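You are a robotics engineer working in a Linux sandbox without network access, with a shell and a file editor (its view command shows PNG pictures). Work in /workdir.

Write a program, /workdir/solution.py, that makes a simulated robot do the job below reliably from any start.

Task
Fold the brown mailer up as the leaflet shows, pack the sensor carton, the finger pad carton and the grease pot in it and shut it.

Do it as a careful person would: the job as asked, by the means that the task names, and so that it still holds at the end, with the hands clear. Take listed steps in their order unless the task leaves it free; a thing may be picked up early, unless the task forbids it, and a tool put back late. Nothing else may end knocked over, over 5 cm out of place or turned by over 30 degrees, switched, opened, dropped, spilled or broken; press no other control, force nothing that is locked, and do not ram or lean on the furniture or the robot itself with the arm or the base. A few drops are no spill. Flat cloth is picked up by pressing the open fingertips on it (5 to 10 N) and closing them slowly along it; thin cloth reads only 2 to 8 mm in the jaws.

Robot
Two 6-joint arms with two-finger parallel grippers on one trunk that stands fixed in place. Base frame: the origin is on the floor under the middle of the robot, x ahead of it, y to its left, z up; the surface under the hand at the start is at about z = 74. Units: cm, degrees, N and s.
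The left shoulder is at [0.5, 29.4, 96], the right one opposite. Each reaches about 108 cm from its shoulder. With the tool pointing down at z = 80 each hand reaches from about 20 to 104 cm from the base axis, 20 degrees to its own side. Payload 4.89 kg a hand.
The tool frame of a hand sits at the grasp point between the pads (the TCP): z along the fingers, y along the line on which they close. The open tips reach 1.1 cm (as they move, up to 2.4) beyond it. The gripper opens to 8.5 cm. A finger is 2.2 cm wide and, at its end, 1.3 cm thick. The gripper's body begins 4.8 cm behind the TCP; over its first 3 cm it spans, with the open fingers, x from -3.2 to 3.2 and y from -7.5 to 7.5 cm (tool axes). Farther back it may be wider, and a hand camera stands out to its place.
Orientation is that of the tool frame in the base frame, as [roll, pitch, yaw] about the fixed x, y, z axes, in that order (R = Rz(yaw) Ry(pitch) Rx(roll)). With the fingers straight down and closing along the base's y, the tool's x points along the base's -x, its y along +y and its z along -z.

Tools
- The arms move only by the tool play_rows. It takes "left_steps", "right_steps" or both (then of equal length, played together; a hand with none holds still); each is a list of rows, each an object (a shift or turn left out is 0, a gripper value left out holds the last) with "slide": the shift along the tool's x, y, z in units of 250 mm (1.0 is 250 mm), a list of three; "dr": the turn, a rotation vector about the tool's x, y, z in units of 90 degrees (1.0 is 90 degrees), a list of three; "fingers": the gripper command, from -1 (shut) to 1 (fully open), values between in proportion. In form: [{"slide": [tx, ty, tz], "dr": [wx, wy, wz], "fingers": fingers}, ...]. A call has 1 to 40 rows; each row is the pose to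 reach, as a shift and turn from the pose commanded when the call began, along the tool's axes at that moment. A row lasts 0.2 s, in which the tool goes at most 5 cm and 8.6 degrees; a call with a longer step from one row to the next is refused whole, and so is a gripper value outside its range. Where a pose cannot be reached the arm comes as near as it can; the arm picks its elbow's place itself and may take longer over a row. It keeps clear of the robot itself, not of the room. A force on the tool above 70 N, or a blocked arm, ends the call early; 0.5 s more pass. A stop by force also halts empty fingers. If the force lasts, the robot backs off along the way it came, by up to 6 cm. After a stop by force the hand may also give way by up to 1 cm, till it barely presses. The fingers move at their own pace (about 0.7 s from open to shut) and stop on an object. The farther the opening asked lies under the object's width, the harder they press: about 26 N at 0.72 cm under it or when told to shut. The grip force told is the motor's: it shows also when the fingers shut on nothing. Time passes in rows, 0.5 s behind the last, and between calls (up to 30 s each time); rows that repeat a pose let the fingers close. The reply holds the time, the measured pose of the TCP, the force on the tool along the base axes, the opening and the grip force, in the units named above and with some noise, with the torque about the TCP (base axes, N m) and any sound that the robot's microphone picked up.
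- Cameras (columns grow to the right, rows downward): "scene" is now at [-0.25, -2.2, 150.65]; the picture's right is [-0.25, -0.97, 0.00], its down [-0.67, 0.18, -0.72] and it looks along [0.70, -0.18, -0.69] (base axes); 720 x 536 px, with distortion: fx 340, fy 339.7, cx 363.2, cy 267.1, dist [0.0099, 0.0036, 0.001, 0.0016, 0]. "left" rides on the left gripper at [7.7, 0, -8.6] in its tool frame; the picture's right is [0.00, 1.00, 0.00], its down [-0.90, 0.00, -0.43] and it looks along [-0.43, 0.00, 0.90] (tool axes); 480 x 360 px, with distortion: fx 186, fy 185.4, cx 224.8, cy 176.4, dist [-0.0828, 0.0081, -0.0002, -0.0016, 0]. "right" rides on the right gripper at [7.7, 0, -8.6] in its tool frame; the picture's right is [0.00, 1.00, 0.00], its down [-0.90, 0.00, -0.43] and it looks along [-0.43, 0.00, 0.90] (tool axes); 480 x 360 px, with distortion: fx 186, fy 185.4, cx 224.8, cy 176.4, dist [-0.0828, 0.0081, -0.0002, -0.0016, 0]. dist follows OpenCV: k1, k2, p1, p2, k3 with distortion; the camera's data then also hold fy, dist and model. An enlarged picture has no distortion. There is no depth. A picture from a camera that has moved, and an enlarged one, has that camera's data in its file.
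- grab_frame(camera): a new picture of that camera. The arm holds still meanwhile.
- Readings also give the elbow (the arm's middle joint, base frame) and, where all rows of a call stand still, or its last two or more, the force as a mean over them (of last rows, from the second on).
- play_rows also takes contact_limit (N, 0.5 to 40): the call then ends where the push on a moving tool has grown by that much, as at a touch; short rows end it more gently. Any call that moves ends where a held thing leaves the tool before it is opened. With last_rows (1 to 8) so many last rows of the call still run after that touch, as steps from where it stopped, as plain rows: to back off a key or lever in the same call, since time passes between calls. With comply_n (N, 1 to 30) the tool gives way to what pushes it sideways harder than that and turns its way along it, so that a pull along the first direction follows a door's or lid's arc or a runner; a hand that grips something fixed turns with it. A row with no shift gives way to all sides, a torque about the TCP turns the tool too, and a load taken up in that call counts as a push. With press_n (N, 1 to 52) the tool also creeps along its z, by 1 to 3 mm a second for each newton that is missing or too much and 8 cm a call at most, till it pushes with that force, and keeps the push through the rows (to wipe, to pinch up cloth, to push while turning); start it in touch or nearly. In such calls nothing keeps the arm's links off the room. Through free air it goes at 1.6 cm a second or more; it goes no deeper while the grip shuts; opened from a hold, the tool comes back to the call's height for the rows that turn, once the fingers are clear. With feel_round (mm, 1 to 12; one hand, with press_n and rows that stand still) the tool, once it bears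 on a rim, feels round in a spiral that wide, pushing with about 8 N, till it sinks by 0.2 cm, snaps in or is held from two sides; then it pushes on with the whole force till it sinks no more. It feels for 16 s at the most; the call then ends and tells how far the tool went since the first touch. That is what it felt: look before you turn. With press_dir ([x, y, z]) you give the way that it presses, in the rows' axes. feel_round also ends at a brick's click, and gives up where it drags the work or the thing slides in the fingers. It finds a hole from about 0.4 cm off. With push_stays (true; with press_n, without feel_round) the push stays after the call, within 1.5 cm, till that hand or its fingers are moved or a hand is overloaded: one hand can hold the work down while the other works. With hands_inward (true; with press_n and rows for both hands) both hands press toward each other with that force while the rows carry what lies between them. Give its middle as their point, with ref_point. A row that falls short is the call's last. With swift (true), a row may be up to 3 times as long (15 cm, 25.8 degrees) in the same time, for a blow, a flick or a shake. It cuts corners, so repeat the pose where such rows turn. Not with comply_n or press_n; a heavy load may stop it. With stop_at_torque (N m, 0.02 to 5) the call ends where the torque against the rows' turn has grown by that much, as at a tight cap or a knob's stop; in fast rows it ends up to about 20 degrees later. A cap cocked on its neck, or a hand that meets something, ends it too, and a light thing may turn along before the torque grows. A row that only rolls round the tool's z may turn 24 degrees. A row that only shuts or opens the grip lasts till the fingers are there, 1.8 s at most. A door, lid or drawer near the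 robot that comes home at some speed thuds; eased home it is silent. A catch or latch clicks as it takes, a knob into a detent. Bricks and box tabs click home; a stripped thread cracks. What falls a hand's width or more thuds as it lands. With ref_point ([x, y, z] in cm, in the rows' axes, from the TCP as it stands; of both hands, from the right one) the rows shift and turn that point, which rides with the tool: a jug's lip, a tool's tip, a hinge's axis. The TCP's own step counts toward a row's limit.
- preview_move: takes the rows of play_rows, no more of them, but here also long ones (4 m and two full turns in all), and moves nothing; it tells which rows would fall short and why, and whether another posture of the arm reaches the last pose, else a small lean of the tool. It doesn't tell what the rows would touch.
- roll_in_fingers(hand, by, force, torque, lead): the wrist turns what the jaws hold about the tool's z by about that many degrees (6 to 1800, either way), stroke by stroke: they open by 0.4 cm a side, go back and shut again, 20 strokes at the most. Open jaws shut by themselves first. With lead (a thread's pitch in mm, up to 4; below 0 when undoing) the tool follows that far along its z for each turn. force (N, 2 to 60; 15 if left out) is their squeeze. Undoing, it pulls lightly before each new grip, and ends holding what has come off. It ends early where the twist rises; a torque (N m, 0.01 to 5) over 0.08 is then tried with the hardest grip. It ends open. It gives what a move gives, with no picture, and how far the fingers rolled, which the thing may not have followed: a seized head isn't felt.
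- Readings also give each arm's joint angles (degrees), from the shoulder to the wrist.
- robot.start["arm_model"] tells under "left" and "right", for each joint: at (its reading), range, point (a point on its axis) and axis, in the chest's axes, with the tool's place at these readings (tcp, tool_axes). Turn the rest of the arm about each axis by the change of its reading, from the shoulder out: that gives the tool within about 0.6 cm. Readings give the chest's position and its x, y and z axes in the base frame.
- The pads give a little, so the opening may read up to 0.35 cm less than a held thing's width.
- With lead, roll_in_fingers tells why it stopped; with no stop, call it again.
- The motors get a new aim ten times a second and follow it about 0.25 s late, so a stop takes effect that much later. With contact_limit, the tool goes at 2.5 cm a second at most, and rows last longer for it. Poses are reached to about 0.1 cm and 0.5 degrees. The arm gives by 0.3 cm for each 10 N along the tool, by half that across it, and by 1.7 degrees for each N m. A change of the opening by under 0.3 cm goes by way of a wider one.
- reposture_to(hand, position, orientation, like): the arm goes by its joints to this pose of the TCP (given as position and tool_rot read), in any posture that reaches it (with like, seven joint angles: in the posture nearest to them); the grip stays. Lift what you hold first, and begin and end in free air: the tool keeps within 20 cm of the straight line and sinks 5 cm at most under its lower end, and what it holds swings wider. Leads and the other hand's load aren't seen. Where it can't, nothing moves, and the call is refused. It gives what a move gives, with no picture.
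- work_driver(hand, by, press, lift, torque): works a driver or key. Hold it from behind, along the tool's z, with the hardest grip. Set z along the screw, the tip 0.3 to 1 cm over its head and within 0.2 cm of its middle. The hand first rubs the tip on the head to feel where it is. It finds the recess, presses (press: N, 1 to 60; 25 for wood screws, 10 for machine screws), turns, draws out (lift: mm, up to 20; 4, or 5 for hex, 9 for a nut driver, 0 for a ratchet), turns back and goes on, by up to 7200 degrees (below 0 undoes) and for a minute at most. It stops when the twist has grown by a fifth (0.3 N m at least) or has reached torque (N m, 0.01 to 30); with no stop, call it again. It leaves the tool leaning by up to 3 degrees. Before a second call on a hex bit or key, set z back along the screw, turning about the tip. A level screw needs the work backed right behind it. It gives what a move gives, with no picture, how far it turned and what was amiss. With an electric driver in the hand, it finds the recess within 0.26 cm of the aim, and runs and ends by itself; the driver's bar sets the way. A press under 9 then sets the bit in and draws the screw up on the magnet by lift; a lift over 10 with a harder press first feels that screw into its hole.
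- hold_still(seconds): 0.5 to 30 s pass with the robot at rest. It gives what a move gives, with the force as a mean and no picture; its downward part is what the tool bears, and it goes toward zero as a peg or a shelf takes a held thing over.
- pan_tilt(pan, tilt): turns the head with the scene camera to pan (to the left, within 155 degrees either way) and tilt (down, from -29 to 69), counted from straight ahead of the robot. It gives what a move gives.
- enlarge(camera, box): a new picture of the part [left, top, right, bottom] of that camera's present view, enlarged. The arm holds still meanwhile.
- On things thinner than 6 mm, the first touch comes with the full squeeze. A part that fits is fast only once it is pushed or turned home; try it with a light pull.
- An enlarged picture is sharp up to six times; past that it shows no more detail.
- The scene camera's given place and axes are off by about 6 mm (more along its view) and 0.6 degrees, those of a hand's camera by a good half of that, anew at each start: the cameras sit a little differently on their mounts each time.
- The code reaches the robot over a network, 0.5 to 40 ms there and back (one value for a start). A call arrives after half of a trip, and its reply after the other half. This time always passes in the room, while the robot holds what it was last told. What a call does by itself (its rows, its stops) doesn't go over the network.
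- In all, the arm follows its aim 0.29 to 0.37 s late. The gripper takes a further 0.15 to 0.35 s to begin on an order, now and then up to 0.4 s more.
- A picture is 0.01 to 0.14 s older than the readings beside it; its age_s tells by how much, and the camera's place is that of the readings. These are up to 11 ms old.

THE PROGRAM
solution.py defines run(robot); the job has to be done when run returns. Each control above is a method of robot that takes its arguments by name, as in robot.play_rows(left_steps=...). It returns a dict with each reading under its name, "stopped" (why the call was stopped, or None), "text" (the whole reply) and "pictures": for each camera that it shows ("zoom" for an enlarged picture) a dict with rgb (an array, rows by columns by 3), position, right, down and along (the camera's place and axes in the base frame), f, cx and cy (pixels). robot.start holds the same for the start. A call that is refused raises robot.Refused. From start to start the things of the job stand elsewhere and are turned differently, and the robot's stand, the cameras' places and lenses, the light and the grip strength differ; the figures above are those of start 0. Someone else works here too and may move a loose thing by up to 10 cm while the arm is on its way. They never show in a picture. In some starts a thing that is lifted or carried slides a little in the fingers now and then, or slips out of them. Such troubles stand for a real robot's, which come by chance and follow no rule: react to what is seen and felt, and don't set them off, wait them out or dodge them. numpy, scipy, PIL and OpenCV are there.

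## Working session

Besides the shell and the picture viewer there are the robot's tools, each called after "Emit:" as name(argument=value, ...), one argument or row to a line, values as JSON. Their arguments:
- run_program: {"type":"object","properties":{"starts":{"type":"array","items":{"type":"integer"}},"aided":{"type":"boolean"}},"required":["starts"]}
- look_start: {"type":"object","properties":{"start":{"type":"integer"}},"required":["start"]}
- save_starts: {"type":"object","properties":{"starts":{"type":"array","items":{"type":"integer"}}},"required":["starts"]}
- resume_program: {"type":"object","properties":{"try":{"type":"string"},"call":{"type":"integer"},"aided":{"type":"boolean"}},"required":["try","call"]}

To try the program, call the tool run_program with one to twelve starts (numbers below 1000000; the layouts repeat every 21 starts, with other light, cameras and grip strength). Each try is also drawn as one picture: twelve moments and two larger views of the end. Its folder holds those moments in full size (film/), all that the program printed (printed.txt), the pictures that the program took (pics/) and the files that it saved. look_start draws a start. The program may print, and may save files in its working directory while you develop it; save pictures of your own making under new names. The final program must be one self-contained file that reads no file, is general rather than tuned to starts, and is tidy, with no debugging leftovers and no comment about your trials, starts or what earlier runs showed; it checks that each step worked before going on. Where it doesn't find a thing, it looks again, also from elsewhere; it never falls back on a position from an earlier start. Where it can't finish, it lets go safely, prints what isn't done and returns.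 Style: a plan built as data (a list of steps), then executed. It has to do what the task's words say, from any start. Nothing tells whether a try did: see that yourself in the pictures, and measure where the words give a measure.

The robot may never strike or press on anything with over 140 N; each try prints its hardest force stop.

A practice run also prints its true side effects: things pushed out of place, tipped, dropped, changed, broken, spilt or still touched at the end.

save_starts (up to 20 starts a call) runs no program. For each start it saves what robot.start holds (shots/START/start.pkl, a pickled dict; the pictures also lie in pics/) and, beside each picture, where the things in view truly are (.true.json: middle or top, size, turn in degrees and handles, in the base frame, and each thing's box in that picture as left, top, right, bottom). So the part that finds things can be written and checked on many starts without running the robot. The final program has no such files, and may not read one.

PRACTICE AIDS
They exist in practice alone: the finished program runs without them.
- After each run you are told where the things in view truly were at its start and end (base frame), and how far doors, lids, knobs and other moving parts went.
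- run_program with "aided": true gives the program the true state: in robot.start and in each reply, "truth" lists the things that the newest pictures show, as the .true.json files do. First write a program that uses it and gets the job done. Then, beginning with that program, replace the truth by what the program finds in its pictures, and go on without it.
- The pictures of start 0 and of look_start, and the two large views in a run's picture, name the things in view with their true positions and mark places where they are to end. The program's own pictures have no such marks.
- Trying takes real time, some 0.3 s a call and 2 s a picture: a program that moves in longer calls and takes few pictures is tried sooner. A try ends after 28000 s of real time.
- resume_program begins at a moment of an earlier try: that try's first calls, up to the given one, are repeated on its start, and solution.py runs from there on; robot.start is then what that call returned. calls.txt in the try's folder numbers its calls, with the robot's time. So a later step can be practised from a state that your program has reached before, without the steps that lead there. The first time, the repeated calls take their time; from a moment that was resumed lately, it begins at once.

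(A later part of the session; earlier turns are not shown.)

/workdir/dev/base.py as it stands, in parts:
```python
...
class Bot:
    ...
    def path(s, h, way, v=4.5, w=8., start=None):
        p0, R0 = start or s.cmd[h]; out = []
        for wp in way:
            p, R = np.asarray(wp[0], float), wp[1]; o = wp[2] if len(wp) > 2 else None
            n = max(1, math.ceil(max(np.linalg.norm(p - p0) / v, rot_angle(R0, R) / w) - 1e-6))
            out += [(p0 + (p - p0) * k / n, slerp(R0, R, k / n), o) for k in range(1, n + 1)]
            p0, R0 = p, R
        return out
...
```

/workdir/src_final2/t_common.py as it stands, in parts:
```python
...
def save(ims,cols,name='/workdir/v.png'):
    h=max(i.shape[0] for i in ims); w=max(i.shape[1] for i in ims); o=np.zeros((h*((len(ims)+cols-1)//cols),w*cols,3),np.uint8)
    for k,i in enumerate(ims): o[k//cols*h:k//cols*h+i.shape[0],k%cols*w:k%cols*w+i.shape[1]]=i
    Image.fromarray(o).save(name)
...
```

```bash
cd /workdir && python3 - <<'EOF'
import glob, os
from PIL import Image, ImageDraw
fs=sorted(glob.glob('runs/067_start515/pics/*.png'))[-24:]
W,H=300,225
M=Image.new('RGB',(W*6,H*4))
for i,f in enumerate(fs):
    im=Image.open(f).convert('RGB'); im.thumbnail((W,H))
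    x,y=(i%6)*W,(i//6)*H
    M.paste(im,(x,y)); ImageDraw.Draw(M).text((x+3,y+3),os.path.basename(f),fill=(255,255,0))
M.save('dev/m515.png')
EOF
```

```text
(no output)
```

View /workdir/dev/m515.png

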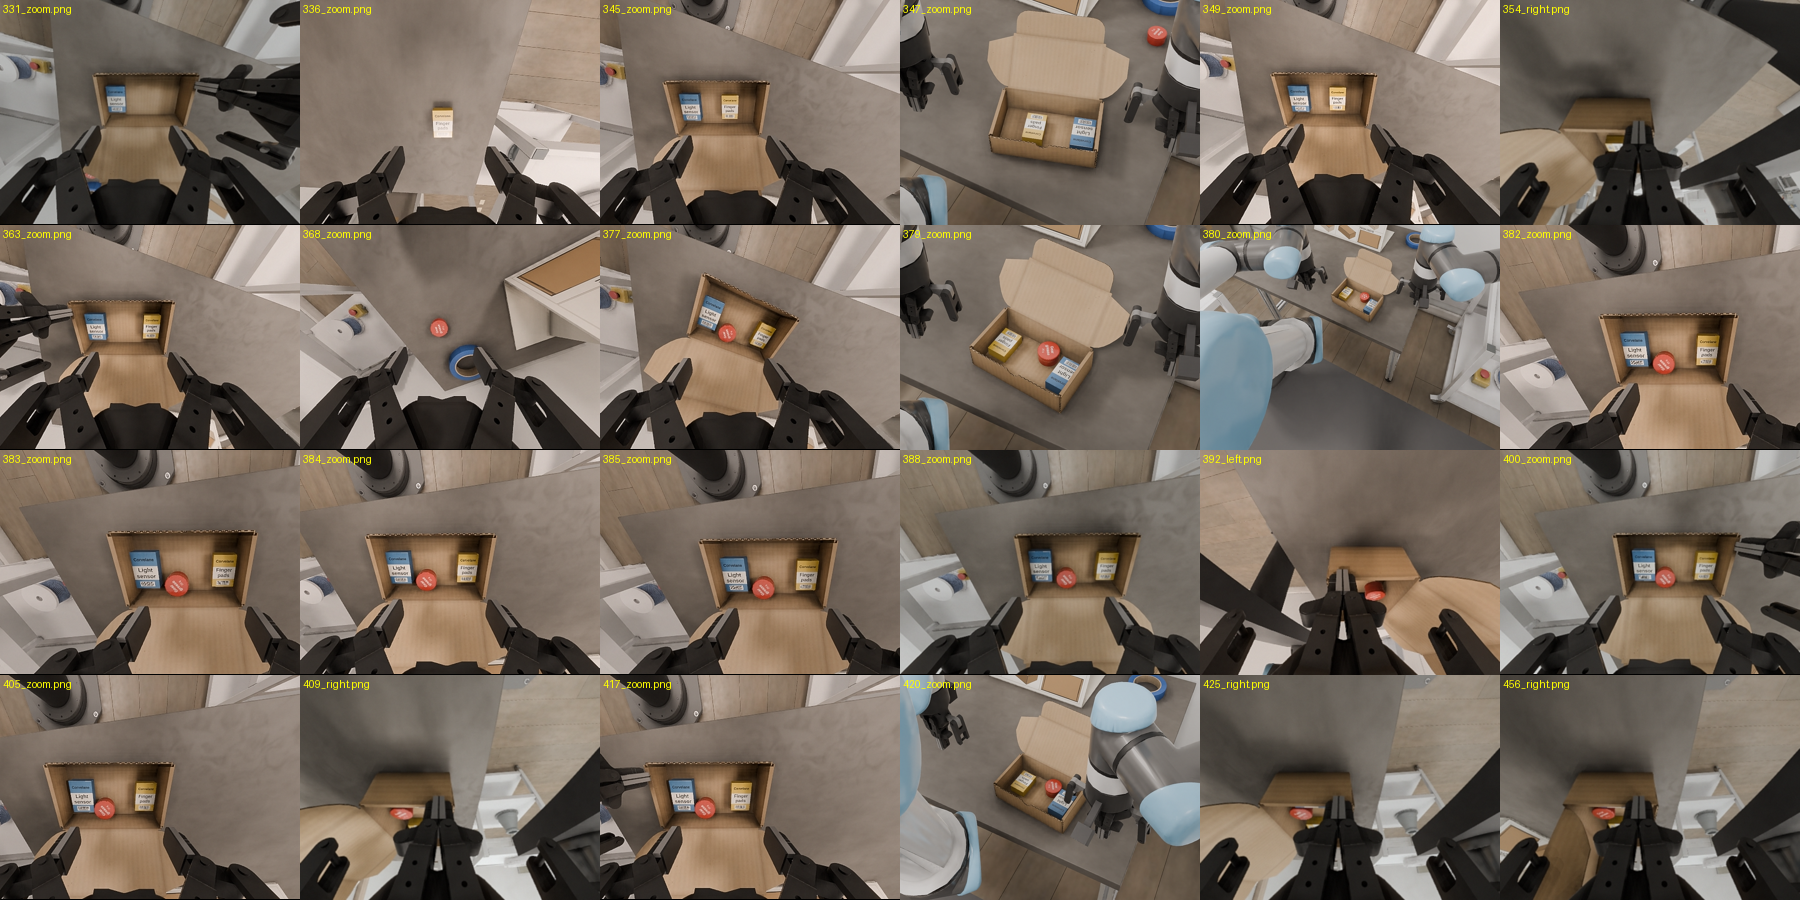

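```bash
cd /workdir && wc -l src/*.py && sed -n 1,330p src/f_job.py
```

```text
   265 src/a_geom.py
   131 src/b_poses.py
   331 src/c_eyes.py
   211 src/d_rig.py
    16 src/e1.py
     8 src/e2.py
   174 src/e_plans.py
   924 src/f_job.py
    61 src/g_run.py
    11 src/t1.py
    11 src/t10.py
     6 src/t11.py
     9 src/t12.py
    15 src/t13.py
    13 src/t14.py
    13 src/t15.py
    20 src/t16.py
    18 src/t17.py
    14 src/t18.py
    13 src/t19.py
    16 src/t2.py
    17 src/t20.py
     5 src/t21.py
     7 src/t22.py
    11 src/t23.py
     5 src/t24.py
    16 src/t25.py
     9 src/t26.py
    12 src/t27.py
     7 src/t28.py
     4 src/t29.py
     9 src/t3.py
     7 src/t30.py
     5 src/t31.py
     8 src/t32.py
     6 src/t33.py
    19 src/t34.py
     2 src/t35.py
    13 src/t36.py
    30 src/t37.py
    12 src/t38.py
    17 src/t39.py
    17 src/t4.py
    10 src/t40.py
     8 src/t41.py
    22 src/t42.py
    24 src/t43.py
     7 src/t5.py
    15 src/t6.py
    43 src/t7.py
    10 src/t8.py
    76 src/t9.py
    31 src/t_common.py
   129 src/x_debug.py
  2893 total

# ----------------------------------------------------------------------------------------------------------- the job

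TRIES = 3
GOOD_FIT, FAIR_FIT = .68, .45
STRICTNESS = {'ear': (.7, .1), 'wing': (0., .7)}  # the least evidence for a crease, and how far another angle may lead
WHOLE_MAILER = np.array([(u, v, z) for u in (-23, 23) for v, z in ((-13, 0), (24, 0), (12, 18))], float)
CLEAR_OF_FLAPS = np.array([(-7.1, -3.2), (7.1, 5.1)])  # the corners of the floor that the lid's flaps do not sweep
CARRY_HEIGHT = 6.6
LID_CREASES = ('back wall', 'lid', 'tuck flap')
RISING_LID = ((0, 0, 0), (0, 0, 45), (0, 0, 90), (32, 57, -8), (90, -36, 20))  # where these three may come to rest
CLOSING_LID = ((86, -36, 20), (88, -10, 20), (88, -20, 64), (88, 20, 64), (88, 54, 64), (90, 90, 90))
LID_SHUT = {'back wall': 90, 'lid': 90, 'tuck flap': 90}
LID_STANDING = {'back wall': 88, 'lid': -38, 'tuck flap': 20, 'left back ear': -41, 'right back ear': -41}


def cube(centre, half):
    return np.asarray(centre[:3]) + np.array(list(itertools.product((-half, half), (-half, half), (0, 3))))


def side_wall(side, *angles):
    """The creases of a side wall, from the floor outward, at their angles."""
    return {f'{NAMES[side]} {name}': angle for name, angle in zip(('outer wall', 'wall top', 'inner wall'), angles)}


def is_inside(place):
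    """Whether a point of the mailer's frame lies over its floor."""
    return abs(place[0]) < 8 and abs(place[1]) < 4.6


class Job:
    """What is known of the mailer and the items, and the steps that change it."""

    def __init__(self, robot):
        self.rig = Rig(robot)
        self.frame = self.goal = self.table = self.view = None
        self.near, self.folds, self.grasps = RIGHT, {}, {}

    # Moves in the mailer's frame

    def move(self, side, poses, speed=4.5, spin=8., hold=0):
        stopped = self.rig.move(side, [self.frame.place(pose) for pose in poses], speed, spin, hold)
        if stopped:
            raise Trouble(stopped)

    def travel(self, goals, height):
        goals = {side: within_reach(side, self.frame.place(pose), .5) for side, pose in goals.items()}
        self.rig.travel(goals, self.frame.z + height)

    def force(self, side):
        return self.rig.force(side) @ self.frame.axes

    def pinch(self, side, poses, speed=4.5, hold=3):
        """Moves through poses that shut the fingers on the card."""
        self.move(side, poses, speed, hold=hold)
        show(self, 'pinched')  #D
        if not self.rig.is_gripping(side):
            raise Trouble('the fingers missed the card')

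    def hold_down(self, side, pose, height, force=42., preload=(0, 0, 0)):
        """Leaves a hand pressing on the card, and makes sure that the mailer is still where it was."""
        if not self.rig.is_pressing(side):
            self.travel({side: pose.shifted(UP * 1.3)}, height)
            self.rig.touch(side)
        self.rig.press(side, force, self.frame.axes @ preload)
        if not (self.is_in_place(self.rig.grab(NAMES[side])) or self.is_in_place(self.picture('scene'))):
            raise Trouble('the mailer has been moved')

    def hold_rim(self, side, overhang=0.):
        self.hold_down(side, rim_holder(side, overhang), 9, 22.)

    def let_go(self):
        for side in NAMES:
            if self.rig.is_pressing(side):
                self.rig.let_go(side)

    def stand_back(self, height=9.):
        self.let_go()
        self.travel({side: aside(side) for side in NAMES}, height)

    def go_home(self, *sides):
        goals = {side: home(side) for side in sides}
        away = {side: goal for side, goal in goals.items() if np.linalg.norm(self.rig.aims[side].p - goal.p) > 1}
        if away:
            self.rig.travel(away, TABLE_HEIGHT + 22)

    def withdraw(self):
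        """Puts a held item back, lets go of the card, and takes both hands up and away."""
        rig = self.rig
        for side in NAMES:
            rig.sync(side)
            if side in self.grasps:
                grasp = self.grasps.pop(side)
                if np.linalg.norm(grasp.p - rig.aims[side].p) > 1:
                    rig.travel({side: grasp.shifted(UP * 2.8)}, TABLE_HEIGHT + 19)
                    rig.move(side, [grasp], .4, contact_limit=4.)
            opening = rig.pose(side).opening
            rig.aims[side] = rig.aims[side]._replace(opening=opening)
            if opening > .1 and not rig.is_pressing(side):
                rig.move(side, [rig.aims[side]._replace(opening=min(opening + 2.5, 8.5))], hold=4)
        for side in sorted(NAMES, key=lambda each: (rig.is_pressing(each), -rig.aims[each].opening)):
            if rig.aims[side].tip[2] < TABLE_HEIGHT + 18:
                rig.move(side, [rig.aims[side].backed(5)], 1.)
        self.go_home(*NAMES)

    def recover(self, creases):
        """Gets ready for another go at a step: looks afresh at the mailer and at the step's creases."""
        self.withdraw()
        if self.table is None:
            return
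        self.find_mailer()
        if 'lid' in creases:
            self.recognise_lid(CLOSING_LID if 'tuck flap' in creases else RISING_LID)
        for crease in creases:
            if crease not in LID_CREASES:
                self.remeasure(crease)
        self.find_mailer(list(creases))
        if all(abs(angle) < 15 for angle in self.folds.values()):
            self.arrange()
        self.stand_back(20)

    # Looking

    def survey(self):
        """Finds the flat blank, the free part of the table and the items."""
        rig = self.rig
        views = [rig.view(camera, picture) for camera, picture in rig.lenses.items()]
        self.go_home(*NAMES)
        views += [rig.grab(name) for name in NAMES.values()]
        for bearing in (0, 40, -40, None):
            frame = search_mailer(views, {}, Frame(70, 0, TABLE_HEIGHT, 0), 120, 180)
            fits = [fit_mailer([view], frame, {}) for view in views]
            if max(fit[2] for fit in fits) > .8:
                break
            if bearing is None:
                raise Trouble('the flat mailer is nowhere to be seen')
            views.append(rig.face([70 * cos(bearing), 70 * sin(bearing), TABLE_HEIGHT]))
        self.frame = max(fits, key=lambda fit: fit[2])[0]
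        self.near = near_side(self.frame)
        rig.face([64, (self.frame.y - 22 * self.near) / 2, self.frame.z])
        views.append(rig.zoom('scene', cube(self.frame, 36)))
        top = map_table(views, self.frame)
        bare, region = top & ~footprint(self.frame, {}), distance_to(top) < 6
        sightings = {item: max((find_item(view, item, bare, self.frame.z, region) for view in views),
                               key=lambda sighting: sighting[0]) for item in ITEMS}
        self.table = Table(top, {item: frame for item, (fit, frame) in sightings.items() if fit > GOOD_FIT})
        for item in ITEMS:
            if item not in self.table.items:
                self.look_for(item)
                self.table = Table(top, self.table.items)
        self.goal = choose_work_frame(self.table, self.frame)
        note('survey', self.goal, [round(float(s[0]), 2) for s in sightings.values()])  #D
        show(self, 'survey')  #D

    def picture(self, camera):
        return self.rig.zoom(camera, self.frame.point(WHOLE_MAILER))

    def is_in_place(self, view):
        frame, _, support = fit_mailer([view], self.frame, self.folds, reaches=(.8, .5, .3))
        show(self, f'held {support:.2f} {math.dist(frame[:2], self.frame[:2]):.2f}')  #D
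        return support > .45 and math.dist(frame[:2], self.frame[:2]) < 1.2

    def find_mailer(self, loose=(), camera='scene'):
        """Measures where the mailer is, and the angles of some creases; searches round about if it has been moved."""
        self.view = self.picture(camera)
        frame, folds, support = fit_mailer([self.view], self.frame, self.folds, loose)
        for enough, radius, spin in ((.6, 14, 44), (.45, 40, 180)):
            if support < enough:
                wide = self.rig.zoom('scene', cube(self.frame, 22 + radius))
                start = search_mailer([wide], self.folds, self.frame, radius, spin)
                frame, folds, support = max(fit_mailer([wide], start, self.folds, loose), (frame, folds, support),
                                            key=lambda fit: fit[2])
        if support < .4:
            raise Trouble('the mailer does not look as it should')
        self.frame, self.folds = frame, folds
        show(self, f'found {support:.2f} ' + ' '.join(f'{folds[n]:.0f}' for n in loose))  #D

    def find_blank(self, side):
        """Measures where the flat blank is with the camera of a hand over it, which errs less than the head's."""
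        self.find_mailer(camera=NAMES[side])
        frame, _, support = fit_mailer([self.view], search_mailer([self.view], {}, self.frame, 5, 4), {})
        if support > .4:
            self.frame = frame
        show(self, f'found again {support:.2f}')  #D

    def evidence(self, crease):
        """How well the last view of the mailer bears out each angle of a crease."""
        angles = range(0 if PANELS[crease].parent == 'floor' else -50, 121, 5)
        return {angle: crease_evidence(self.view, self.frame, self.folds, crease, angle) for angle in angles}

    def remeasure(self, crease):
        """Takes the angle of a crease that the last view's lines speak for, unless its silhouette is against it."""
        evidence = self.evidence(crease)

        def merit(angle):
            support = fit_mailer([self.view], self.frame, {**self.folds, crease: angle}, reaches=(.4,))[2]
            return evidence[angle] + 15 * support

        believed = min(evidence, key=lambda angle: abs(angle - self.folds.get(crease, 0.)))
        self.folds[crease] = max(believed, *sorted(evidence, key=evidence.get)[-6:], key=merit)

    def recognise_lid(self, postures):
        """Takes that posture of the back wall, the lid and the tuck flap which the last view speaks for."""
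        card = card_map(self.view, self.table.bare, self.frame)
        fits = [fit_mailer([self.view], self.frame, {**self.folds, **dict(zip(LID_CREASES, angles))}, LID_CREASES)
                for angles in postures]
        note('   lid', *[f'{card_cover(self.view, card, *fit[:2]):.0f}/{fit[2]:.2f}' for fit in fits])  #D
        self.folds = max(fits, key=lambda fit: card_cover(self.view, card, *fit[:2]) + 90 * fit[2])[1]

    def expect(self, angles):
        """Checks by sight that creases stand at their angles."""
        self.folds.update(angles)
        self.find_mailer(list(angles))
        for crease, wanted in angles.items():
            evidence = self.evidence(crease)
            score = max(evidence[angle] for angle in evidence if abs(angle - wanted) <= 18)
            note(f'   ex {crease} {max(evidence, key=evidence.get)} ' + '%.1f/%.1f' % tuple(max(s for a, s in evidence.items() if (abs(a - wanted) > 18) == far) for far in (False, True)))  #D
            least, slack = STRICTNESS.get(crease.split()[-1], (.7, .7))
            if score < max(least, max(evidence.values()) - slack):
                raise Trouble(f'the {crease} is not seen where it should stand')

    def calibrate(self):
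        """Works out how the cameras really sit, from several views of the flat blank."""
        near, views = self.near, []
        self.travel({-near: aside(-near).shifted([-near * 12, 0, 6])}, 20)
        for u, v, z, camera in ((2, 6, 22, (near, 0)), (12, 2, 14, FRONT), (4, 6, 22, (-near, -.2))):
            self.travel({near: tip_at([near * u, v, z], attitude(camera))}, 14)
            self.rig.wait(.5)
            views.append(self.rig.grab(NAMES[near]))
        self.stand_back()
        views += [self.rig.grab(NAMES[-near]), self.picture('scene')]
        cameras, faces = list(self.rig.mounts), mailer_faces({})

        def model(values):
            placed = Frame(*values[:2], self.frame.z, values[2])
            return [placed.point(face) for face in faces], dict(zip(cameras, values[3:].reshape(-1, 6)))

        spread = np.concatenate([[2, 2, 5], *(np.full(6, .8 if camera == 'scene' else .4) for camera in cameras)])
        values, support = fit_outline(views, [view.tone for view in views], model,
                                      [self.frame.x, self.frame.y, self.frame.yaw, *np.zeros(18)], spread,
                                      (2., 1.5, 1., .6, .4, .3, .2, .2))
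        if support < .7:
            raise Trouble('the views of the blank do not agree')
        self.frame, self.rig.mounts = Frame(*values[:2], self.frame.z, values[2]), model(values)[1]
        show(self, f'calibrated {support:.2f} {np.round(values[3:], 2)}')  #D

    def sight(self, item, camera, centre, radius):
        """Looks for an item round a place, and notes where it is if it is seen."""
        view = self.rig.zoom(camera, cube(centre, radius + 4))
        covered = footprint(self.frame, self.folds) | (behind_mailer(view, self.frame, self.folds) > 0)
        bare = self.table.bare & (self.table.room > 2) & (distance_to(covered) > 2)
        region = (np.linalg.norm(GRID - centre[:2], axis=2) < radius) & (self.table.inside > -3)
        fit, frame = find_item(view, item, bare, self.frame.z, region)
        sighted(self, item, camera, fit, frame)  #D
        seen_well = fit > GOOD_FIT or fit > FAIR_FIT and (math.dist(frame[:2], centre[:2]) < 2
                                                          or is_inside(self.frame.local(frame.origin)))
        if seen_well:
            self.table.items[item] = frame
        return seen_well

    def look_for(self, item):
        """Finds an item with the head's camera, or else with a hand's, from one place after another."""
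        last = self.table.items.pop(item, None)
        self.go_home(*NAMES)
        if last and self.sight(item, 'scene', last, 15) or self.sight(item, 'scene', self.frame, 55):
            return
        spots = [self.frame.point([u, v, 0]) for u in (0, -30, 30, -52, 52) for v in (0, 22)]
        spots = [spot for spot in spots if on_grid(self.table.inside, [spot]) > -6]
        for spot in [last.origin, *spots] if last else spots:
            side = min(NAMES, key=lambda each: np.linalg.norm(spot - arm_base(each)))
            inward = unit((arm_base(side) - spot) * (1, 1, 0))
            pose = tip_at(spot + inward * 14 + UP * 26, attitude(inward, 20))
            if reachable(side, [pose]) and self.table.headroom(hand_balls(pose), self.frame.z) > 0:
                self.go_home(-side)
                self.rig.travel({side: pose}, self.frame.z + 26)
                if self.sight(item, NAMES[side], spot, 24):
                    return
        raise Trouble(f'the {item.name} is nowhere to be seen')

    def locate(self, item, side):
        """Looks for an item with the camera of a hand that is over it, and then everywhere; gives if it was there."""
        there = self.sight(item, NAMES[side], self.where(item), 12)
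        if not there:
            self.look_for(item)
        return there

    def where(self, item):
        if item not in self.table.items:
            self.look_for(item)
        return self.table.items[item]

    def place_of(self, item):
        return self.frame.local(self.where(item).origin)

    # Handling the items

    def obstacles(self, item=None, folds=None):
        """Balls that stand for the raised parts of the mailer and, if an item is named, for the other items."""
        card = np.vstack(mailer_faces(folds or self.folds))
        balls = [[*point, .1] for point in self.frame.point(card[card[:, 2] > 1])] + [[0, 0, 0, 0]]
        for other, place in self.table.items.items():
            if item not in (None, other):
                balls += [[*place.point([u * (other.width / 2 - 1.1), v * (other.length / 2 - 1.1), 1.1]), 1.2]
                          for u in (-1, 1) for v in (-1, 0, 1)]
        return np.array(balls)

    def pick(self, item, upright=False):
        """Takes an item in the fingers, even one that lies on its side; gives the hand, or None if none reaches it.

        The hand's camera guides the fingers, unless the item is hidden from it; then the head's has to do.
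        """
        rig, watching, aimed_at, hidden = self.rig, None, None, False
        for _ in range(4 * TRIES):
            frame = self.where(item)
            if aimed_at is None or math.dist(frame[:2], aimed_at[:2]) > .5:
                grasp = choose_grasp(item, frame, self.table, self.obstacles(item), upright)
                aimed_at = frame if watching else None
            if grasp is None:
                return None
            side, pose = grasp
            above = pose.backed(10)
            ready = side == watching and len(stepped(rig.aims[side], [above], 3., 45.)) == 1
            if not ready:
                self.go_home(-side)
                rig.travel({side: above._replace(opening=8.5)}, self.frame.z + 19)
            if ready or hidden:
                rig.move(side, [above, pose.backed(3.2)], 3., hold=1)
                if not rig.move(side, [pose], .5, contact_limit=6.):
                    rig.move(side, [pose._replace(opening=0.)], hold=6)
                    grip = rig.pose(side).opening
```

```bash
cd /workdir && sed -n '331,$p' src/f_job.py
```

```text
                    show(self, f'gripped {grip:.2f}')  #D
                    if grip > item.width - .6 or abs(grip - item.height) < .4:
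                        self.grasps[side] = rig.aims[side]
                        return side
                rig.move(side, [rig.aims[side]._replace(opening=pose.opening)], hold=4)
                rig.move(side, [above], 3., hold=2)
                aimed_at = None
            watching = side if self.locate(item, side) else None
            hidden = not watching and math.dist(self.where(item)[:2], frame[:2]) < 1
        raise Trouble(f'the {item.name} could not be gripped')

    def carry(self, side, item, poses):
        """Carries the held item through poses, sets it down at the last, and looks where it has ended up."""
        rig, frame = self.rig, self.table.items[item]
        poses = [pose._replace(opening=0.) for pose in poses]
        stopped = rig.move(side, [*poses[:-1], poses[-1].shifted(UP * 2.8)], 3.5, hold=1, carrying=True)
        if rig.has_load(side):
            if stopped:
                raise Trouble(stopped)
            rig.move(side, [poses[-1]], .4, hold=1, carrying=True, contact_limit=4.)
            show(self, f'set down {rig.pose(side).opening:.2f} {rig.aims[side].p[2] - poses[-1].p[2]:.2f}')  #D
        else:
            print(f'The {item.name} has slipped from the fingers.')
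            note('SLIP', item.name)  #D
        del self.grasps[side]
        hand = rig.aims[side]._replace(opening=max(rig.pose(side).opening, item.width) + .6)
        rig.move(side, [hand], hold=5)
        clear, above = (lifted(side, hand, self.frame.z + height) for height in (8, 13))
        rig.move(side, [clear, above._replace(opening=8.5)], 3., hold=3)
        self.table.items[item] = Frame(*hand.p[:2], frame.z, frame.yaw)
        self.locate(item, side)

    def clear_way(self, side, start, end, lift, detours=()):
        """A low way for a hand with an item that stays over the table, clear of the mailer and of what stands there."""
        card, ways = np.vstack([self.obstacles(), arm_balls(-side, self.rig.aims[-side])]), []
        routes = [(lift, [])] + [(lift, [pose]) for pose in detours] + [(12., []), (19., [])]
        for first, (height, via) in itertools.product((start, start.backed(6)), routes):
            corners = [lifted(side, pose, start.tip[2] + height) for pose in (first, *via, end)]
            across = [pose for a, b in zip(corners, corners[1:]) for pose in crossing(side, a, b)]
            way = [first, corners[0], *across, end]
            rows, rising = stepped(start, way, 3.), len(stepped(start, way[:2], 3.))
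            loads = np.array([[*row.tip + UP * 2.6, 3.4] for row in rows])
            if (reachable(side, rows, .2) and gap(loads[rising - 1:], card) > 0
                    and all(gap(arm_balls(side, row), card) > 0 for row in rows)):
                cost = (2 * shortfall(self.table.headroom(loads[len(rows) // 4:], self.frame.z), 0.)
                        + shortfall(on_grid(self.table.inside, loads).min(), 5.) + .5 * (height - lift))
                if cost == 0:
                    return way
                ways.append((cost, way))
        return min(ways, key=lambda each: each[0])[1] if ways else None

    def park(self, item, taken):
        """Sets an item down away from the taken cells, where an upright hand reaches it; gives if it got there."""
        side = self.pick(item)
        if side is None:
            raise Trouble(f'the {item.name} is out of reach')
        start, frame = self.rig.aims[side], self.table.items[item]
        spot = np.append(choose_parking(item, self.table, side, taken), frame.z)
        for spin in (0, 30, -30, 60, -60, 90, -90):
            R = turn(UP, spin)
            way = self.clear_way(side, start, Pose(spot + R @ (start.p - frame.origin), R @ start.R, 0.), 4.)
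            if way:
                self.carry(side, item, way)
                return math.dist(self.where(item)[:2], spot[:2]) < 2.5
        raise Trouble(f'there is no way to move the {item.name}')

    def set_free(self, item):
        """Gets an item to where an upright hand can take it: from close by the mailer it is dragged, else carried."""
        taken = footprint(self.frame, self.folds)
        near = on_grid(distance_to(taken), [self.where(item)]) < 6
        choice = near and choose_drag(item, self.where(item), self.table, taken, self.obstacles(item))
        if not choice:
            self.park(item, distance_to(taken) < 4)
            return
        side, pose, shift = choice
        self.go_home(-side)
        self.rig.travel({side: pose.shifted(UP * 4.5)}, self.frame.z + 22)
        self.rig.drag(side, shift, 8.)
        show(self, f'set free {np.round(shift @ self.frame.axes, 1)}')  #D
        self.rig.move(side, [lifted(side, self.rig.aims[side], self.frame.z + 13)._replace(opening=0.)], 3.)
        self.look_for(item)

    def arrange(self):
        """Moves the items that are in the way, and slides the blank to where it will be folded."""
        parked = []
        for _ in range(4 * TRIES):
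            there = math.dist(self.frame[:2], self.goal[:2]) < 1.2 and abs(wrap(self.frame.yaw - self.goal.yaw)) < 3
            path, side, pose = ([self.frame], None, None) if there else choose_slide(self.table, self.frame, self.goal)
            taken = distance_to(footprint(self.goal, {})) < 4.5
            taken |= np.any([footprint(frame, {}) for frame in path], 0)
            to_move = [item for item in ITEMS
                       if on_grid(distance_to(taken), [self.where(item)]) < (1 if item in parked else 5)]
            if to_move:
                if self.park(to_move[0], taken):
                    parked.append(to_move[0])
            elif there:
                return
            else:
                self.slide(side, pose, path)
        raise Trouble('the blank does not stay where it can be folded')

    def bring_near(self):
        """Moves those items that could not be taken upright once the lid stands in the way."""
        for item in ITEMS:
            for _ in range(TRIES):
                if (choose_grasp(item, self.where(item), self.table, self.obstacles(item, LID_STANDING), True)
                        or self.park(item, distance_to(footprint(self.frame, {})) < 4.5)):
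                    break
        self.arrange()

    def slide(self, side, pose, path):
        """Drags the blank along a path of frames under the fingertips, unless it has been moved meanwhile."""
        rig, planned = self.rig, self.frame
        self.go_home(-side)
        self.travel({side: pose.raised(14)}, 20)
        self.find_blank(side)
        if math.dist(planned[:2], self.frame[:2]) > 2.5 or abs(wrap(planned.yaw - self.frame.yaw)) > 5:
            return
        self.move(side, [pose.shifted(UP * 1.2)], 3., hold=1)
        rig.touch(side)
        options = rig.pressing(side, 20.)
        rig.move(side, [rig.aims[side]], hold=3, **options)
        depth = rig.aims[side].p[2] - self.frame.place(pose).p[2]
        rig.move(side, [frame.place(pose).shifted(UP * depth) for frame in path], 1.2, 5., hold=1, **options)
        self.frame = min(path, key=lambda frame: np.linalg.norm(frame.point(pose.p) - rig.aims[side].p))
        rig.let_go(side)
        show(self, 'slid')  #D
        self.move(side, [pose.raised(20)], hold=2)
        self.find_blank(side)

    # Folding

    def feel_edge(self, side, level, beyond):
        """Skims a finger over the table toward a flat flap's edge; gives how far out of place that is, or None.

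        beyond gives the hand's pose for a distance beyond the edge and a height.
        """
        self.move(side, [beyond(.9, .5)], 1.5, hold=2)
        self.rig.sync(side)
        height = .03
        for distance in (.7, .45, *np.arange(-.25, -1.3, -.2)):
            self.move(side, [beyond(distance, height)], .3, hold=2)
            force = self.force(side)
            clearance = self.rig.pose(side).p[2] - self.frame.place(beyond(0, 0)).p[2]
            feel.append(f'{clearance:.2f}/{force[2]:.0f}')  #D
            if distance < 0 and force @ level > 3:
                return distance + force @ level / 30
            height = max(-.25, height + (force[2] / 40 if force[2] > 1.5 else .02 - clearance))
        return None

    def crease_flap(self, side, hinge, out, length, camera=FRONT):
        """Bends a flat flap by friction on its edge, so that it stays ajar; gives its crease's place as felt."""
        hinge, level = np.array([*hinge, 0.]), spoke(out, 0)

        def finger(point):
            return pushing(point, level, attitude(camera))

        def beyond(distance, height):
            return finger(hinge + level * (length + distance) + UP * height)

        edge = self.feel_edge(side, level, beyond)
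        note('   feel', *feel); feel.clear()  #D
        if edge is None:
            return hinge
        pivot, radius = hinge + level * edge, length - .4
        for _ in range(TRIES):
            self.move(side, [finger(pivot + level * radius - UP * .03)], hold=2)
            note(f'   bite {self.force(side) @ level:.1f}')  #D
            radius -= max(0., 9 - self.force(side) @ level) / 30
            arc = [finger(pivot + spoke(out, angle) * radius - UP * .03)
                   for angle in (0, 0, 1.5, 3.5, 6, 9, 13, 18, 24, 30, 36, 42)]
            self.move(side, arc, hold=2)
            show(self, f'42 {edge:.2f} {self.force(side) @ spoke(out, 42):.1f}')  #D
            bent = self.force(side) @ spoke(out, 42) > 2
            self.move(side, [arc[-1].shifted(level * 1.2 - UP * .8), beyond(edge + .7, 1.), beyond(edge + .6, .3)], 1.,
                      hold=1)
            if bent:
                break
            self.move(side, [beyond(edge + .5, .03)], .15, hold=1)
            radius -= .1
        return pivot

    def lift_flap(self, side, pivot, out, length, finger, drift=(0, 0)):
        """Gets under a flap that is ajar and lifts it to 50 degrees.

        finger gives the hand's pose for a point of contact. The result gives the pose for any angle of the flap.
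        """
        def under(angle):
            centre = pivot + np.array([*drift, 0]) * np.clip((angle - 70) / 50, 0, 1)
            point = centre + spoke(out, angle) * (length - np.interp(angle, [30, 50], [.25, 0]) - (angle > 90))
            sink = np.interp(angle, [45, 90], [.7, 1]) if angle <= 90 else np.interp(angle, [90, 180], [0, .15])
            return finger(np.append(point[:2], max(.12, point[2] - sink)))

        self.move(side, [under(0).shifted(spoke(out, 0) * .8)], 1.5, hold=1)
        self.move(side, [under(angle) for angle in (0, 8, 13, 18, 24, 30, 36, 43, 50)], .7, hold=3)
        show(self, '50')  #D
        return under

    def take_lid(self, side, u, grip, to_wall=86.):
        """Pinches the tuck flap, stands the lid upright by it, and slides the fingers down to a grip on the lid."""
        wall = self.folds.get('back wall', 0.)
        lid = wall + self.folds.get('lid', 0.)
        lean = 90 - lid - self.folds['tuck flap']

        def on_flap(part, opening=0., short=1.4):
            angles = wall + (to_wall - wall) * part, lid + (92 - lid) * part + 12 * sin(180 * part)
            return over_ridge(side, u, *angles, -short, lean * (1 - part), opening)

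        above = on_flap(0, 7., 6.5)
        self.travel({side: above}, above.tip[2] + 1)
        self.move(side, [on_flap(0, 7.)], 1.5, hold=1)
        self.pinch(side, [on_flap(0, opening) for opening in (5, 3, 1.5, 0)])
        self.move(side, [on_flap(part) for part in np.linspace(0, 1, 11)], 1.8, hold=1)
        show(self, 'upright')  #D
        self.move(side, [on_flap(1, .9)], hold=2)
        show(self, 'opened')  #D
        self.move(side, [grip._replace(opening=.9)], .8, 5., hold=1)
        self.pinch(side, [grip])

    def raise_back_wall(self):
        """Lifts the lid by its tuck flap, then folds the back wall far over, since its crease springs back."""
        side = self.near

        def finger(point):
            return pushing(point, (0, 1, 0), attitude(FRONT))

        def lid(wall, angle, opening=0.):
            return over_ridge(side, 1., wall, angle, 1.5, 90. - angle, opening)

        flat = self.folds.get('back wall', 0.) < 15
        self.travel({side: finger(np.array([side, 26., 2.])) if flat else aside(side)}, 12)
        self.hold_down(-side, standing(-side * 4.5, -3, attitude(FRONT, 35, [-side * .7, -1])), 9, preload=(0, -4, 0))
        if flat:
            under = self.lift_flap(side, self.crease_flap(side, (side, 20.25), (0, 1), 4.85), (0, 1), 4.85, finger)
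            self.move(side, [under(angle) for angle in [*range(58, 135, 8), 135]], .8, hold=3)
            self.move(side, [under(110), under(85), under(60)], 1.8)
            self.folds.update({'back wall': 0., 'lid': 0., 'tuck flap': 90.})
        if self.folds['lid'] < 25:
            self.take_lid(side, 1., lid(90, 90))
        else:
            buckled = self.folds['back wall']
            self.take_lid(side, 1., lid(buckled, 90), buckled)
            self.move(side, [lid(wall, 90) for wall in np.linspace(buckled, 90, 6)], .8, hold=2)
            show(self, 'unbuckled')  #D
        over = ((95, 85), (105, 80), (120, 78), (135, 80), (148, 84), (157, 87), (165, 89))
        self.move(side, [lid(*angles) for angles in over], .8, hold=2)
        self.rig.wait(8)
        show(self, 'over')  #D
        self.move(side, [lid(*angles) for angles in ((150, 85), (130, 77), (112, 70), (98, 64))], 1.2)
        self.move(side, [lid(98, 64, 4.)], hold=3)
        self.move(side, [lid(98, 64, 4.).backed(8)], 1.5)
        self.folds.update(LID_STANDING)
        self.let_go()
        self.travel({side: aside(side)}, 22)
        self.stand_back()

    def raise_front_wall(self):
        side = self.near

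        def finger(point):
            return pushing(point, (0, -1, 0), attitude(FRONT))

        self.travel({side: finger(np.array([side * 7.6, -8, 5.]))}, 9)
        self.hold_down(-side, standing(-side * 3.5, 2.7, attitude(FRONT, 33, [-side, -.15])), 9, preload=(0, 4, 0))
        pivot = self.crease_flap(side, (side * 2.6, -5.1), FRONT, 5.2)
        under = self.lift_flap(side, pivot, FRONT, 5.2, finger, (side * 4, 0))
        self.move(side, [under(angle) for angle in [*range(58, 157, 8), 157]], .8, hold=3)
        self.rig.wait(7)
        show(self, 'over')  #D
        self.move(side, [under(angle) for angle in (150, 130, 110, 90, 70)] + [under(70).raised(8)], 1.5)
        self.folds.update({'left front ear': -32, 'right front ear': -32})
        self.stand_back()

    def fold_ears(self, side):
        """Bends both ears at one end far inward, so that they spring back to square."""
        self.hold_down(-side, flap_holder(-side), 8)
        for end in (1, -1):
            sweep, back = ear_sweep(side, end), behind_ear(side, end, 125)
            self.travel({side: sweep[0]}, 8)
            self.move(side, sweep[1:], 1.2, hold=2)
            self.rig.wait(4)
            show(self, 'ear over')  #D
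< truncated lines 283-303 >
...   return False

    def crease_side_wall(self, side):
        """Raises a side wall by its inner half and breaks the two creases of its top.

        Fingers that grip too deep cover the top and keep it from buckling; then they grip again, a little higher.
        """
        rig, out = self.rig, (side, 0)

        def finger(point):
            return outer_pad(side, point, 5, 5.)

        def on_inner(outer, inner, along=5.6, opening=0., up=.35):
            point = pivot + (-side * 5.22, -.5, CARD / 2) + along * spoke(out, outer) + up * spoke(out, inner)
            return outer_pad(side, point, 90 - inner, opening)

        self.hold_down(-side, floor_holder(-side), 8, preload=(side * 4, 0, 0))
        self.travel({side: beyond_tab(side)}, 9)
        pivot = self.crease_flap(side, (side * 14.52, 0), out, 5.53, out)
        self.travel({side: finger(np.array([side * 20.8, -2.5, 2.]))}, 5)
        self.lift_flap(side, pivot - (0, 2.5, 0), out, 5.33, finger)
        self.move(side, [on_inner(0, 58, 5.7, 5, 3.6), on_inner(0, 66, 5.7, 4, 2.8)], .8, hold=1)
        self.pinch(side, [on_inner(0, 66, 5.6, 3, 1.8)] + [on_inner(0, 66, 5.5, opening, 1.2) for opening in (2, 1, 0)],
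                   .8, 4)
        rising = ((15, 72), (30, 82), (45, 90), (60, 96), (75, 101), (86, 104))
        self.move(side, [on_inner(*angles) for angles in rising], .8, hold=2)
        rig.wait(5)
        show(self, 'up')  #D
        self.pinch(side, [on_inner(outer, 106) for outer in (72, 58, 44)], .8, 1)
        for up in (.35, .7, 1.05):
            stroke = [on_inner(44, 106, along, 0., up) for along in np.arange(5.4, 2.7, -.2)]
            if self.buckle(side, stroke, -spoke(out, 44)):
                break
            show(self, 'stiff')  #D
            self.move(side, [on_inner(46, 106, 5.4, opening, up) for opening in (0, .9)], .5, hold=3)
            self.move(side, [on_inner(44, 106, 5.6, .9, up + .35)], .5, hold=1)
            self.pinch(side, [on_inner(44, 106, 5.6, 0., up + .35)], hold=4)
        rig.wait(4)
        show(self, 'compressed')  #D
        self.move(side, [on_inner(47, 106, 5.2, opening, up) for opening in (0, 3)], .5, hold=3)
        self.move(side, [on_inner(47, 106, 5.2, 3, 7)], 2., hold=1)
        self.folds.update(side_wall(side, 45, 58, -8))
        rig.clicked = False
        show(self, 'off')  #D

    def roll_side_wall(self, side):
        """Rolls a creased side wall over the ears between the fingers and works its tab into the floor's slot.

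        The tab rides on the floor till it drops in, so the fingers rise as they shut and then draw the wall down.
        They let go at once if they have caught the inner wall edgewise.
        """
        rig = self.rig
        self.travel({side: astride_wall(side, 3.4, 45, 4.5, 9)}, 11)
        self.move(side, [astride_wall(side, 3.4, 45, 4.5)], .8, hold=2)
        show(self, 'V')  #D
        for stage in ((3.2, 30, 4.3), (3., 15, 4.), (2.2, 0, 3.6), (1.2, 0, 3.2), (1., 0, 2.2)):
            self.move(side, [astride_wall(side, *stage)], .6, 5., hold=1)
        show(self, 'astride')  #D
        closing = [astride_wall(side, 1.3, 0, 1.6), astride_wall(side, 1.6, 0, 1.1), round_wall(side, 1.9, .7),
                   round_wall(side, 2.2, 0.)]
        self.move(side, closing, .15, hold=3)
        show(self, f'shut o{rig.pose(side).opening:.2f}')  #D
        if rig.pose(side).opening > 2:
            self.move(side, [round_wall(side, 2.2, 7.5)], hold=5)
            self.move(side, [round_wall(side, 10., 7.5)], 1.5)
            show(self, 'JAM left')  #D
            return
        if not rig.clicked:
            self.move(side, [round_wall(side, 1.2, 0.)], .15, hold=2)
            show(self, f'down o{rig.pose(side).opening:.2f}')  #D
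        self.move(side, [round_wall(side, 2., 3.)], .3, hold=3)
        self.move(side, [round_wall(side, 7., 3.)], 2.)
        show(self, 'open')  #D
        if not rig.clicked:
            self.move(side, [tip_at([side * 8.2, 0, 6.4], attitude(FRONT))], hold=4)
            self.move(side, [tip_at([side * 8.2, 0, 4.75], attitude(FRONT))], .2, hold=3)
            show(self, 'top')  #D

    def has_sprung(self, side):
        """Whether the last view of the mailer shows a side wall as it stands when its tab is free."""
        folds = {**self.folds, **side_wall(side, 51, 48, 64)}
        return any(crease_evidence(self.view, self.frame, folds, f'{NAMES[side]} outer wall', angle) > 2.5
                   for angle in (36, 41, 46, 51))

    def lock_side_wall(self, side):
        """Rolls a side wall in till its tab clicks. A tab may also ease home unheard; then the wall stays upright."""
        rig = self.rig
        rig.clicked = rig.clicked and not self.has_sprung(side)
        for _ in range(TRIES):
            if not rig.clicked:
                self.hold_down(-side, floor_holder(-side), 8, 22.)
                self.roll_side_wall(side)
        self.folds.update(side_wall(side, 90, 90, 90))
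        self.stand_back()
        if not rig.clicked:
            self.find_mailer()
            if self.has_sprung(side):
                raise Trouble("the side wall's tab does not hold")

    def check_side_walls(self):
        for side in filter(self.has_sprung, NAMES):
            self.lock_side_wall(side)
            self.expect({f'{NAMES[side]} outer wall': 90})
        self.folds.update(zip(LID_CREASES, CLOSING_LID[0]))

    # Packing

    def pack(self, item, u, end=None):
        """Puts an item in at u and, to make room for the fingers that bring the next, drags it on to an end."""
        self.put_in(item, u)
        self.stand_back(14)
        self.find_mailer()
        if end is None:
            self.see_inside(item, self.near)
        else:
            self.drag(item, (end, .4))

    def put_in(self, item, u):
        """Puts an item on the mailer's floor at u."""
        for tolerance in (1.5, 1.5, 1.5, 2., 2.5, 3., 3.5, 4., 4.):
            place = self.place_of(item)
            show(self, f'at {np.round(place[:2], 1)}')  #D
            if math.dist(place[:2], (u, .4)) < tolerance:
                return
            side = self.pick(item, upright=True)
            if side is None and is_inside(self.place_of(item)):
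                return
            if side is None:
                self.set_free(item)
                continue
            start, place = self.rig.aims[side], self.place_of(item)
            over, out = start.p[2] - self.frame.z + CARD + .05 + CARRY_HEIGHT, np.sign(place[0])
            above, before, *detours = (self.frame.place(Pose(np.array([*spot, over]), attitude(FRONT), 0.))
                                       for spot in ((u, .4), (u, -5), (out * 18, -1), (out * 23, 1), (out * 22, -9)))
            way = [start.shifted(UP * CARRY_HEIGHT)] if is_inside(place) else (
                self.clear_way(side, start, before, CARRY_HEIGHT, detours))
            if way is None:
                raise Trouble(f'there is no way to carry the {item.name}')
            self.carry(side, item, way + [above, above.shifted(-UP * CARRY_HEIGHT)])
        raise Trouble(f'the {item.name} does not stay in the mailer')

    def drag(self, item, goal):
        """Drags a packed item to a place under the fingertips of that end's hand; the other one holds the mailer."""
        side = RIGHT if goal[0] > 0 else LEFT
        for force in (7., 7., 10., 14., None):
            self.see_inside(item, side)
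            place = self.place_of(item)[:2]
            show(self, f'drag {np.round(place, 1)} to {np.round(goal, 1)}')  #D
            if math.dist(place, goal) < .5:
                break
            if force is None:
                raise Trouble(f'the {item.name} does not slide')
            self.hold_rim(-side, .4)
            over = tip_at([place[0] - side * 1.1, place[1], 4.9], attitude(FRONT))
            self.move(side, [over.raised(9)], hold=4)
            self.move(side, [over], 2.5, hold=1)
            self.rig.drag(side, self.frame.axes[:, :2] @ (goal - place), force)
            show(self, 'dragged')  #D
        self.stand_back(14)

    def see_inside(self, item, side):
        """Makes sure, with the camera of a hand over the mailer, that an item lies in it."""
        lookout = tip_at([side * 2, 1, 13], attitude(FRONT), 8.5)
        for _ in range(TRIES):
            if np.linalg.norm(self.rig.aims[side].p - self.frame.point(lookout.p)) > .5:
                self.travel({side: lookout}, 13)
            there = self.locate(item, side)
            if not is_inside(self.place_of(item)):
                break
            if there:
                return
            self.go_home(-side)
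        raise Trouble(f'the {item.name} is not seen in the mailer')

    def gather(self):
        """Sees that all items lie in the mailer, and draws them clear of where the lid's flaps come down."""
        for item in ITEMS:
            self.see_inside(item, self.near)
            show(self, f'lies {np.round(self.place_of(item)[:2], 1)}')  #D
        self.stand_back(14)
        for item in ITEMS:
            askew = 0. if item.round else self.where(item).yaw - self.frame.yaw
            half = abs(turn(UP, askew)[:2, :2]) @ (item.width / 2, item.length / 2)
            place = self.place_of(item)[:2]
            goal = np.clip(place, CLEAR_OF_FLAPS[0] + half, CLEAR_OF_FLAPS[1] - half)
            if math.dist(place, goal) > .5:
                self.drag(item, goal)

    # Shutting

    def hand_over(self, side):
        """This hand takes the upright lid from the other one."""
        ready = on_lid(side, 3.)
        self.move(side, [ready.backed(8).shifted([side * 6, 0, 0]), ready.backed(7.5), ready], 2., hold=1)
        self.pinch(side, [on_lid(side)], hold=4)
        self.move(-side, [on_lid(-side, 3.)], hold=3)
        self.move(-side, [on_lid(-side, 3.).backed(7.5), on_lid(-side).backed(8).shifted([-side * 10, 0, 0])], 2.)

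    def bend_wing(self, side):
        first, last = behind_wing(side, 0), behind_wing(side, 75)
        self.rig.move(side, [self.rig.aims[side].raised(self.frame.z + 10)], 3.)
        self.move(side, [first.shifted([side * du, dv, dz]) for du, dv, dz in ((5, -3, 2), (3.5, 1, 0), (0, 1, 0))], 3.,
                  hold=1)
        self.move(side, [behind_wing(side, angle) for angle in [*range(0, 136, 15), 151]], .8, hold=1)
        self.rig.wait(8)
        show(self, 'wing over')  #D
        back = [behind_wing(side, angle) for angle in (135, 115, 95)]
        self.move(side, [*back, last, last.shifted([side * 6, -2, 2])], 1.5, hold=1)

    def fold_lid_flaps(self):
        """Holds the lid upright with one hand while the other bends a wing, then bends the tuck flap."""
        side = self.near
        self.find_mailer()
        self.hold_rim(-side, .4)
        self.take_lid(side, 3., on_lid(side))
        self.let_go()
        for each in (-side, side):
            self.bend_wing(each)
            self.hand_over(each)
        self.folds.update({'lid': 0, 'tuck flap': 0, 'left lid wing': 88, 'right lid wing': 88})
        self.hold_rim(-side, .5)
        self.move(side, [on_lid(side, .9)], hold=2)
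        self.move(side, [on_tuck(side, 90, 0, .9)], .8, 5., hold=1)
        self.pinch(side, [on_tuck(side, 90, 0)])
        self.move(side, [on_tuck(side, 90 - 5 * k, 12 * k) for k in range(1, 11)], 1.5, hold=1)
        self.rig.wait(6)
        show(self, 'tuck over')  #D
        self.move(side, [on_tuck(side, 40 + 6 * k, 120 - 10 * k) for k in range(1, 6)], 1.5, hold=1)
        self.move(side, [on_tuck(side, 70, 70, 4.)], hold=3)
        self.move(side, [on_tuck(side, 70, 70, 4.).backed(6.2)], 1.5, hold=1)
        self.travel({side: aside(side)}, 22)
        self.let_go()

    def shut_lid(self):
        """Swings the lid down, squeezes the tuck flap so that it passes inside the front wall, and presses it home."""
        side, start = self.near, min(self.folds['back wall'] + self.folds['lid'], 140)

        def behind(lid, opening=8.4):
            return behind_lid(side, lid, np.interp(lid, [60, 110], [1.2, 3.]),
                              np.interp(lid, [110, 125, 143], [-5, -12, -20]), opening)

        def ease(poses, speed, spin, hold):
            self.move(side, poses, speed, spin, hold)
            show(self, 'shutting')  #D
            if np.linalg.norm(self.force(side)) > 8:
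                raise Trouble('the lid has caught on something')

        self.hold_rim(-side)
        self.travel({side: behind(start).shifted(spoke((0, 1), start - 90) * 1.5)}, 22)
        ease([behind(lid) for lid in np.linspace(start, max(start, 125), 9)], 1.5, 8., 1)
        ease([behind(143)], 1., 8., 1)
        ease([behind(143, opening) for opening in (7.5, 6.5, 5.7, 5.2)], 1., 8., 3)
        for lid, tuck, down in ((143, 64, 3.2), (143, 80, 2.9), (143, 98, 2.6), (144, 116, 2.3), (152, 116, 2.2),
                                (160, 114, 1.9), (165, 109, 1.7)):
            ease([across_corner(side, lid, tuck, 3., down)], .4, 4., 2)
        for lid, lean in ((167, 20), (171, 5), (176, -8), (180, -10)):
            ease([behind_lid(side, lid, 2.5, lean, 4.5)], .5, 5., 2)
        self.rig.move(side, [self.rig.aims[side].shifted(-UP)], .1, contact_limit=3.)
        show(self, 'shutting home')  #D
        self.rig.wait(8)
        self.rig.let_go(side)
        self.stand_back(12)

    def expect_shut(self, angles):
        """Looks at the lid from one side, since the head sees a lid that is ajar within the outline of a shut one."""
        self.folds.update(angles)
        self.find_mailer()
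        side = max(NAMES, key=lambda each: on_grid(self.table.room, [self.frame.point([-each * 22, 0, 0])]))
        self.travel({side: tip_at([side * 13, 2, 13], attitude(FRONT, 25, [side, 0]))}, 14)
        view = self.rig.grab(NAMES[side])
        self.stand_back(14)
        card = card_map(view, self.table.bare, self.frame)
        covers = {lid: card_cover(view, card, self.frame, {**self.folds, 'lid': lid}) for lid in range(30, 91, 5)}
        frame = fit_mailer([view], self.frame, self.folds)[0]
        ajar, shut = (crease_evidence(view, frame, self.folds, 'lid', lid) for lid in (78, 86))
        note('   covers', side, *[f'{c:.0f}' for c in covers.values()], f'lines {ajar:.1f} {shut:.1f}')  #D
        if max(covers.values()) > covers[90] + 12 or ajar > shut - 1:
            raise Trouble('the lid does not stay down')

    def square_front(self):
        """Pushes the front wall upright again, which the tuck flap has bent outward on its way in."""
        side = self.near
        self.hold_rim(-side)
        ready, home_in = (pushing(np.array([side * 3, v, 3.8]), (0, -1, 0), attitude(FRONT)) for v in (-7., -5.))
        self.travel({side: ready}, 9)
        show(self, 'ready')  #D
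        self.rig.move(side, [self.frame.place(home_in)], .15, hold=8)
        show(self, 'squared')  #D
        self.rig.wait(3)
        self.move(side, [ready], .5, hold=1)
        show(self, 'off')  #D
        self.stand_back(12)
```

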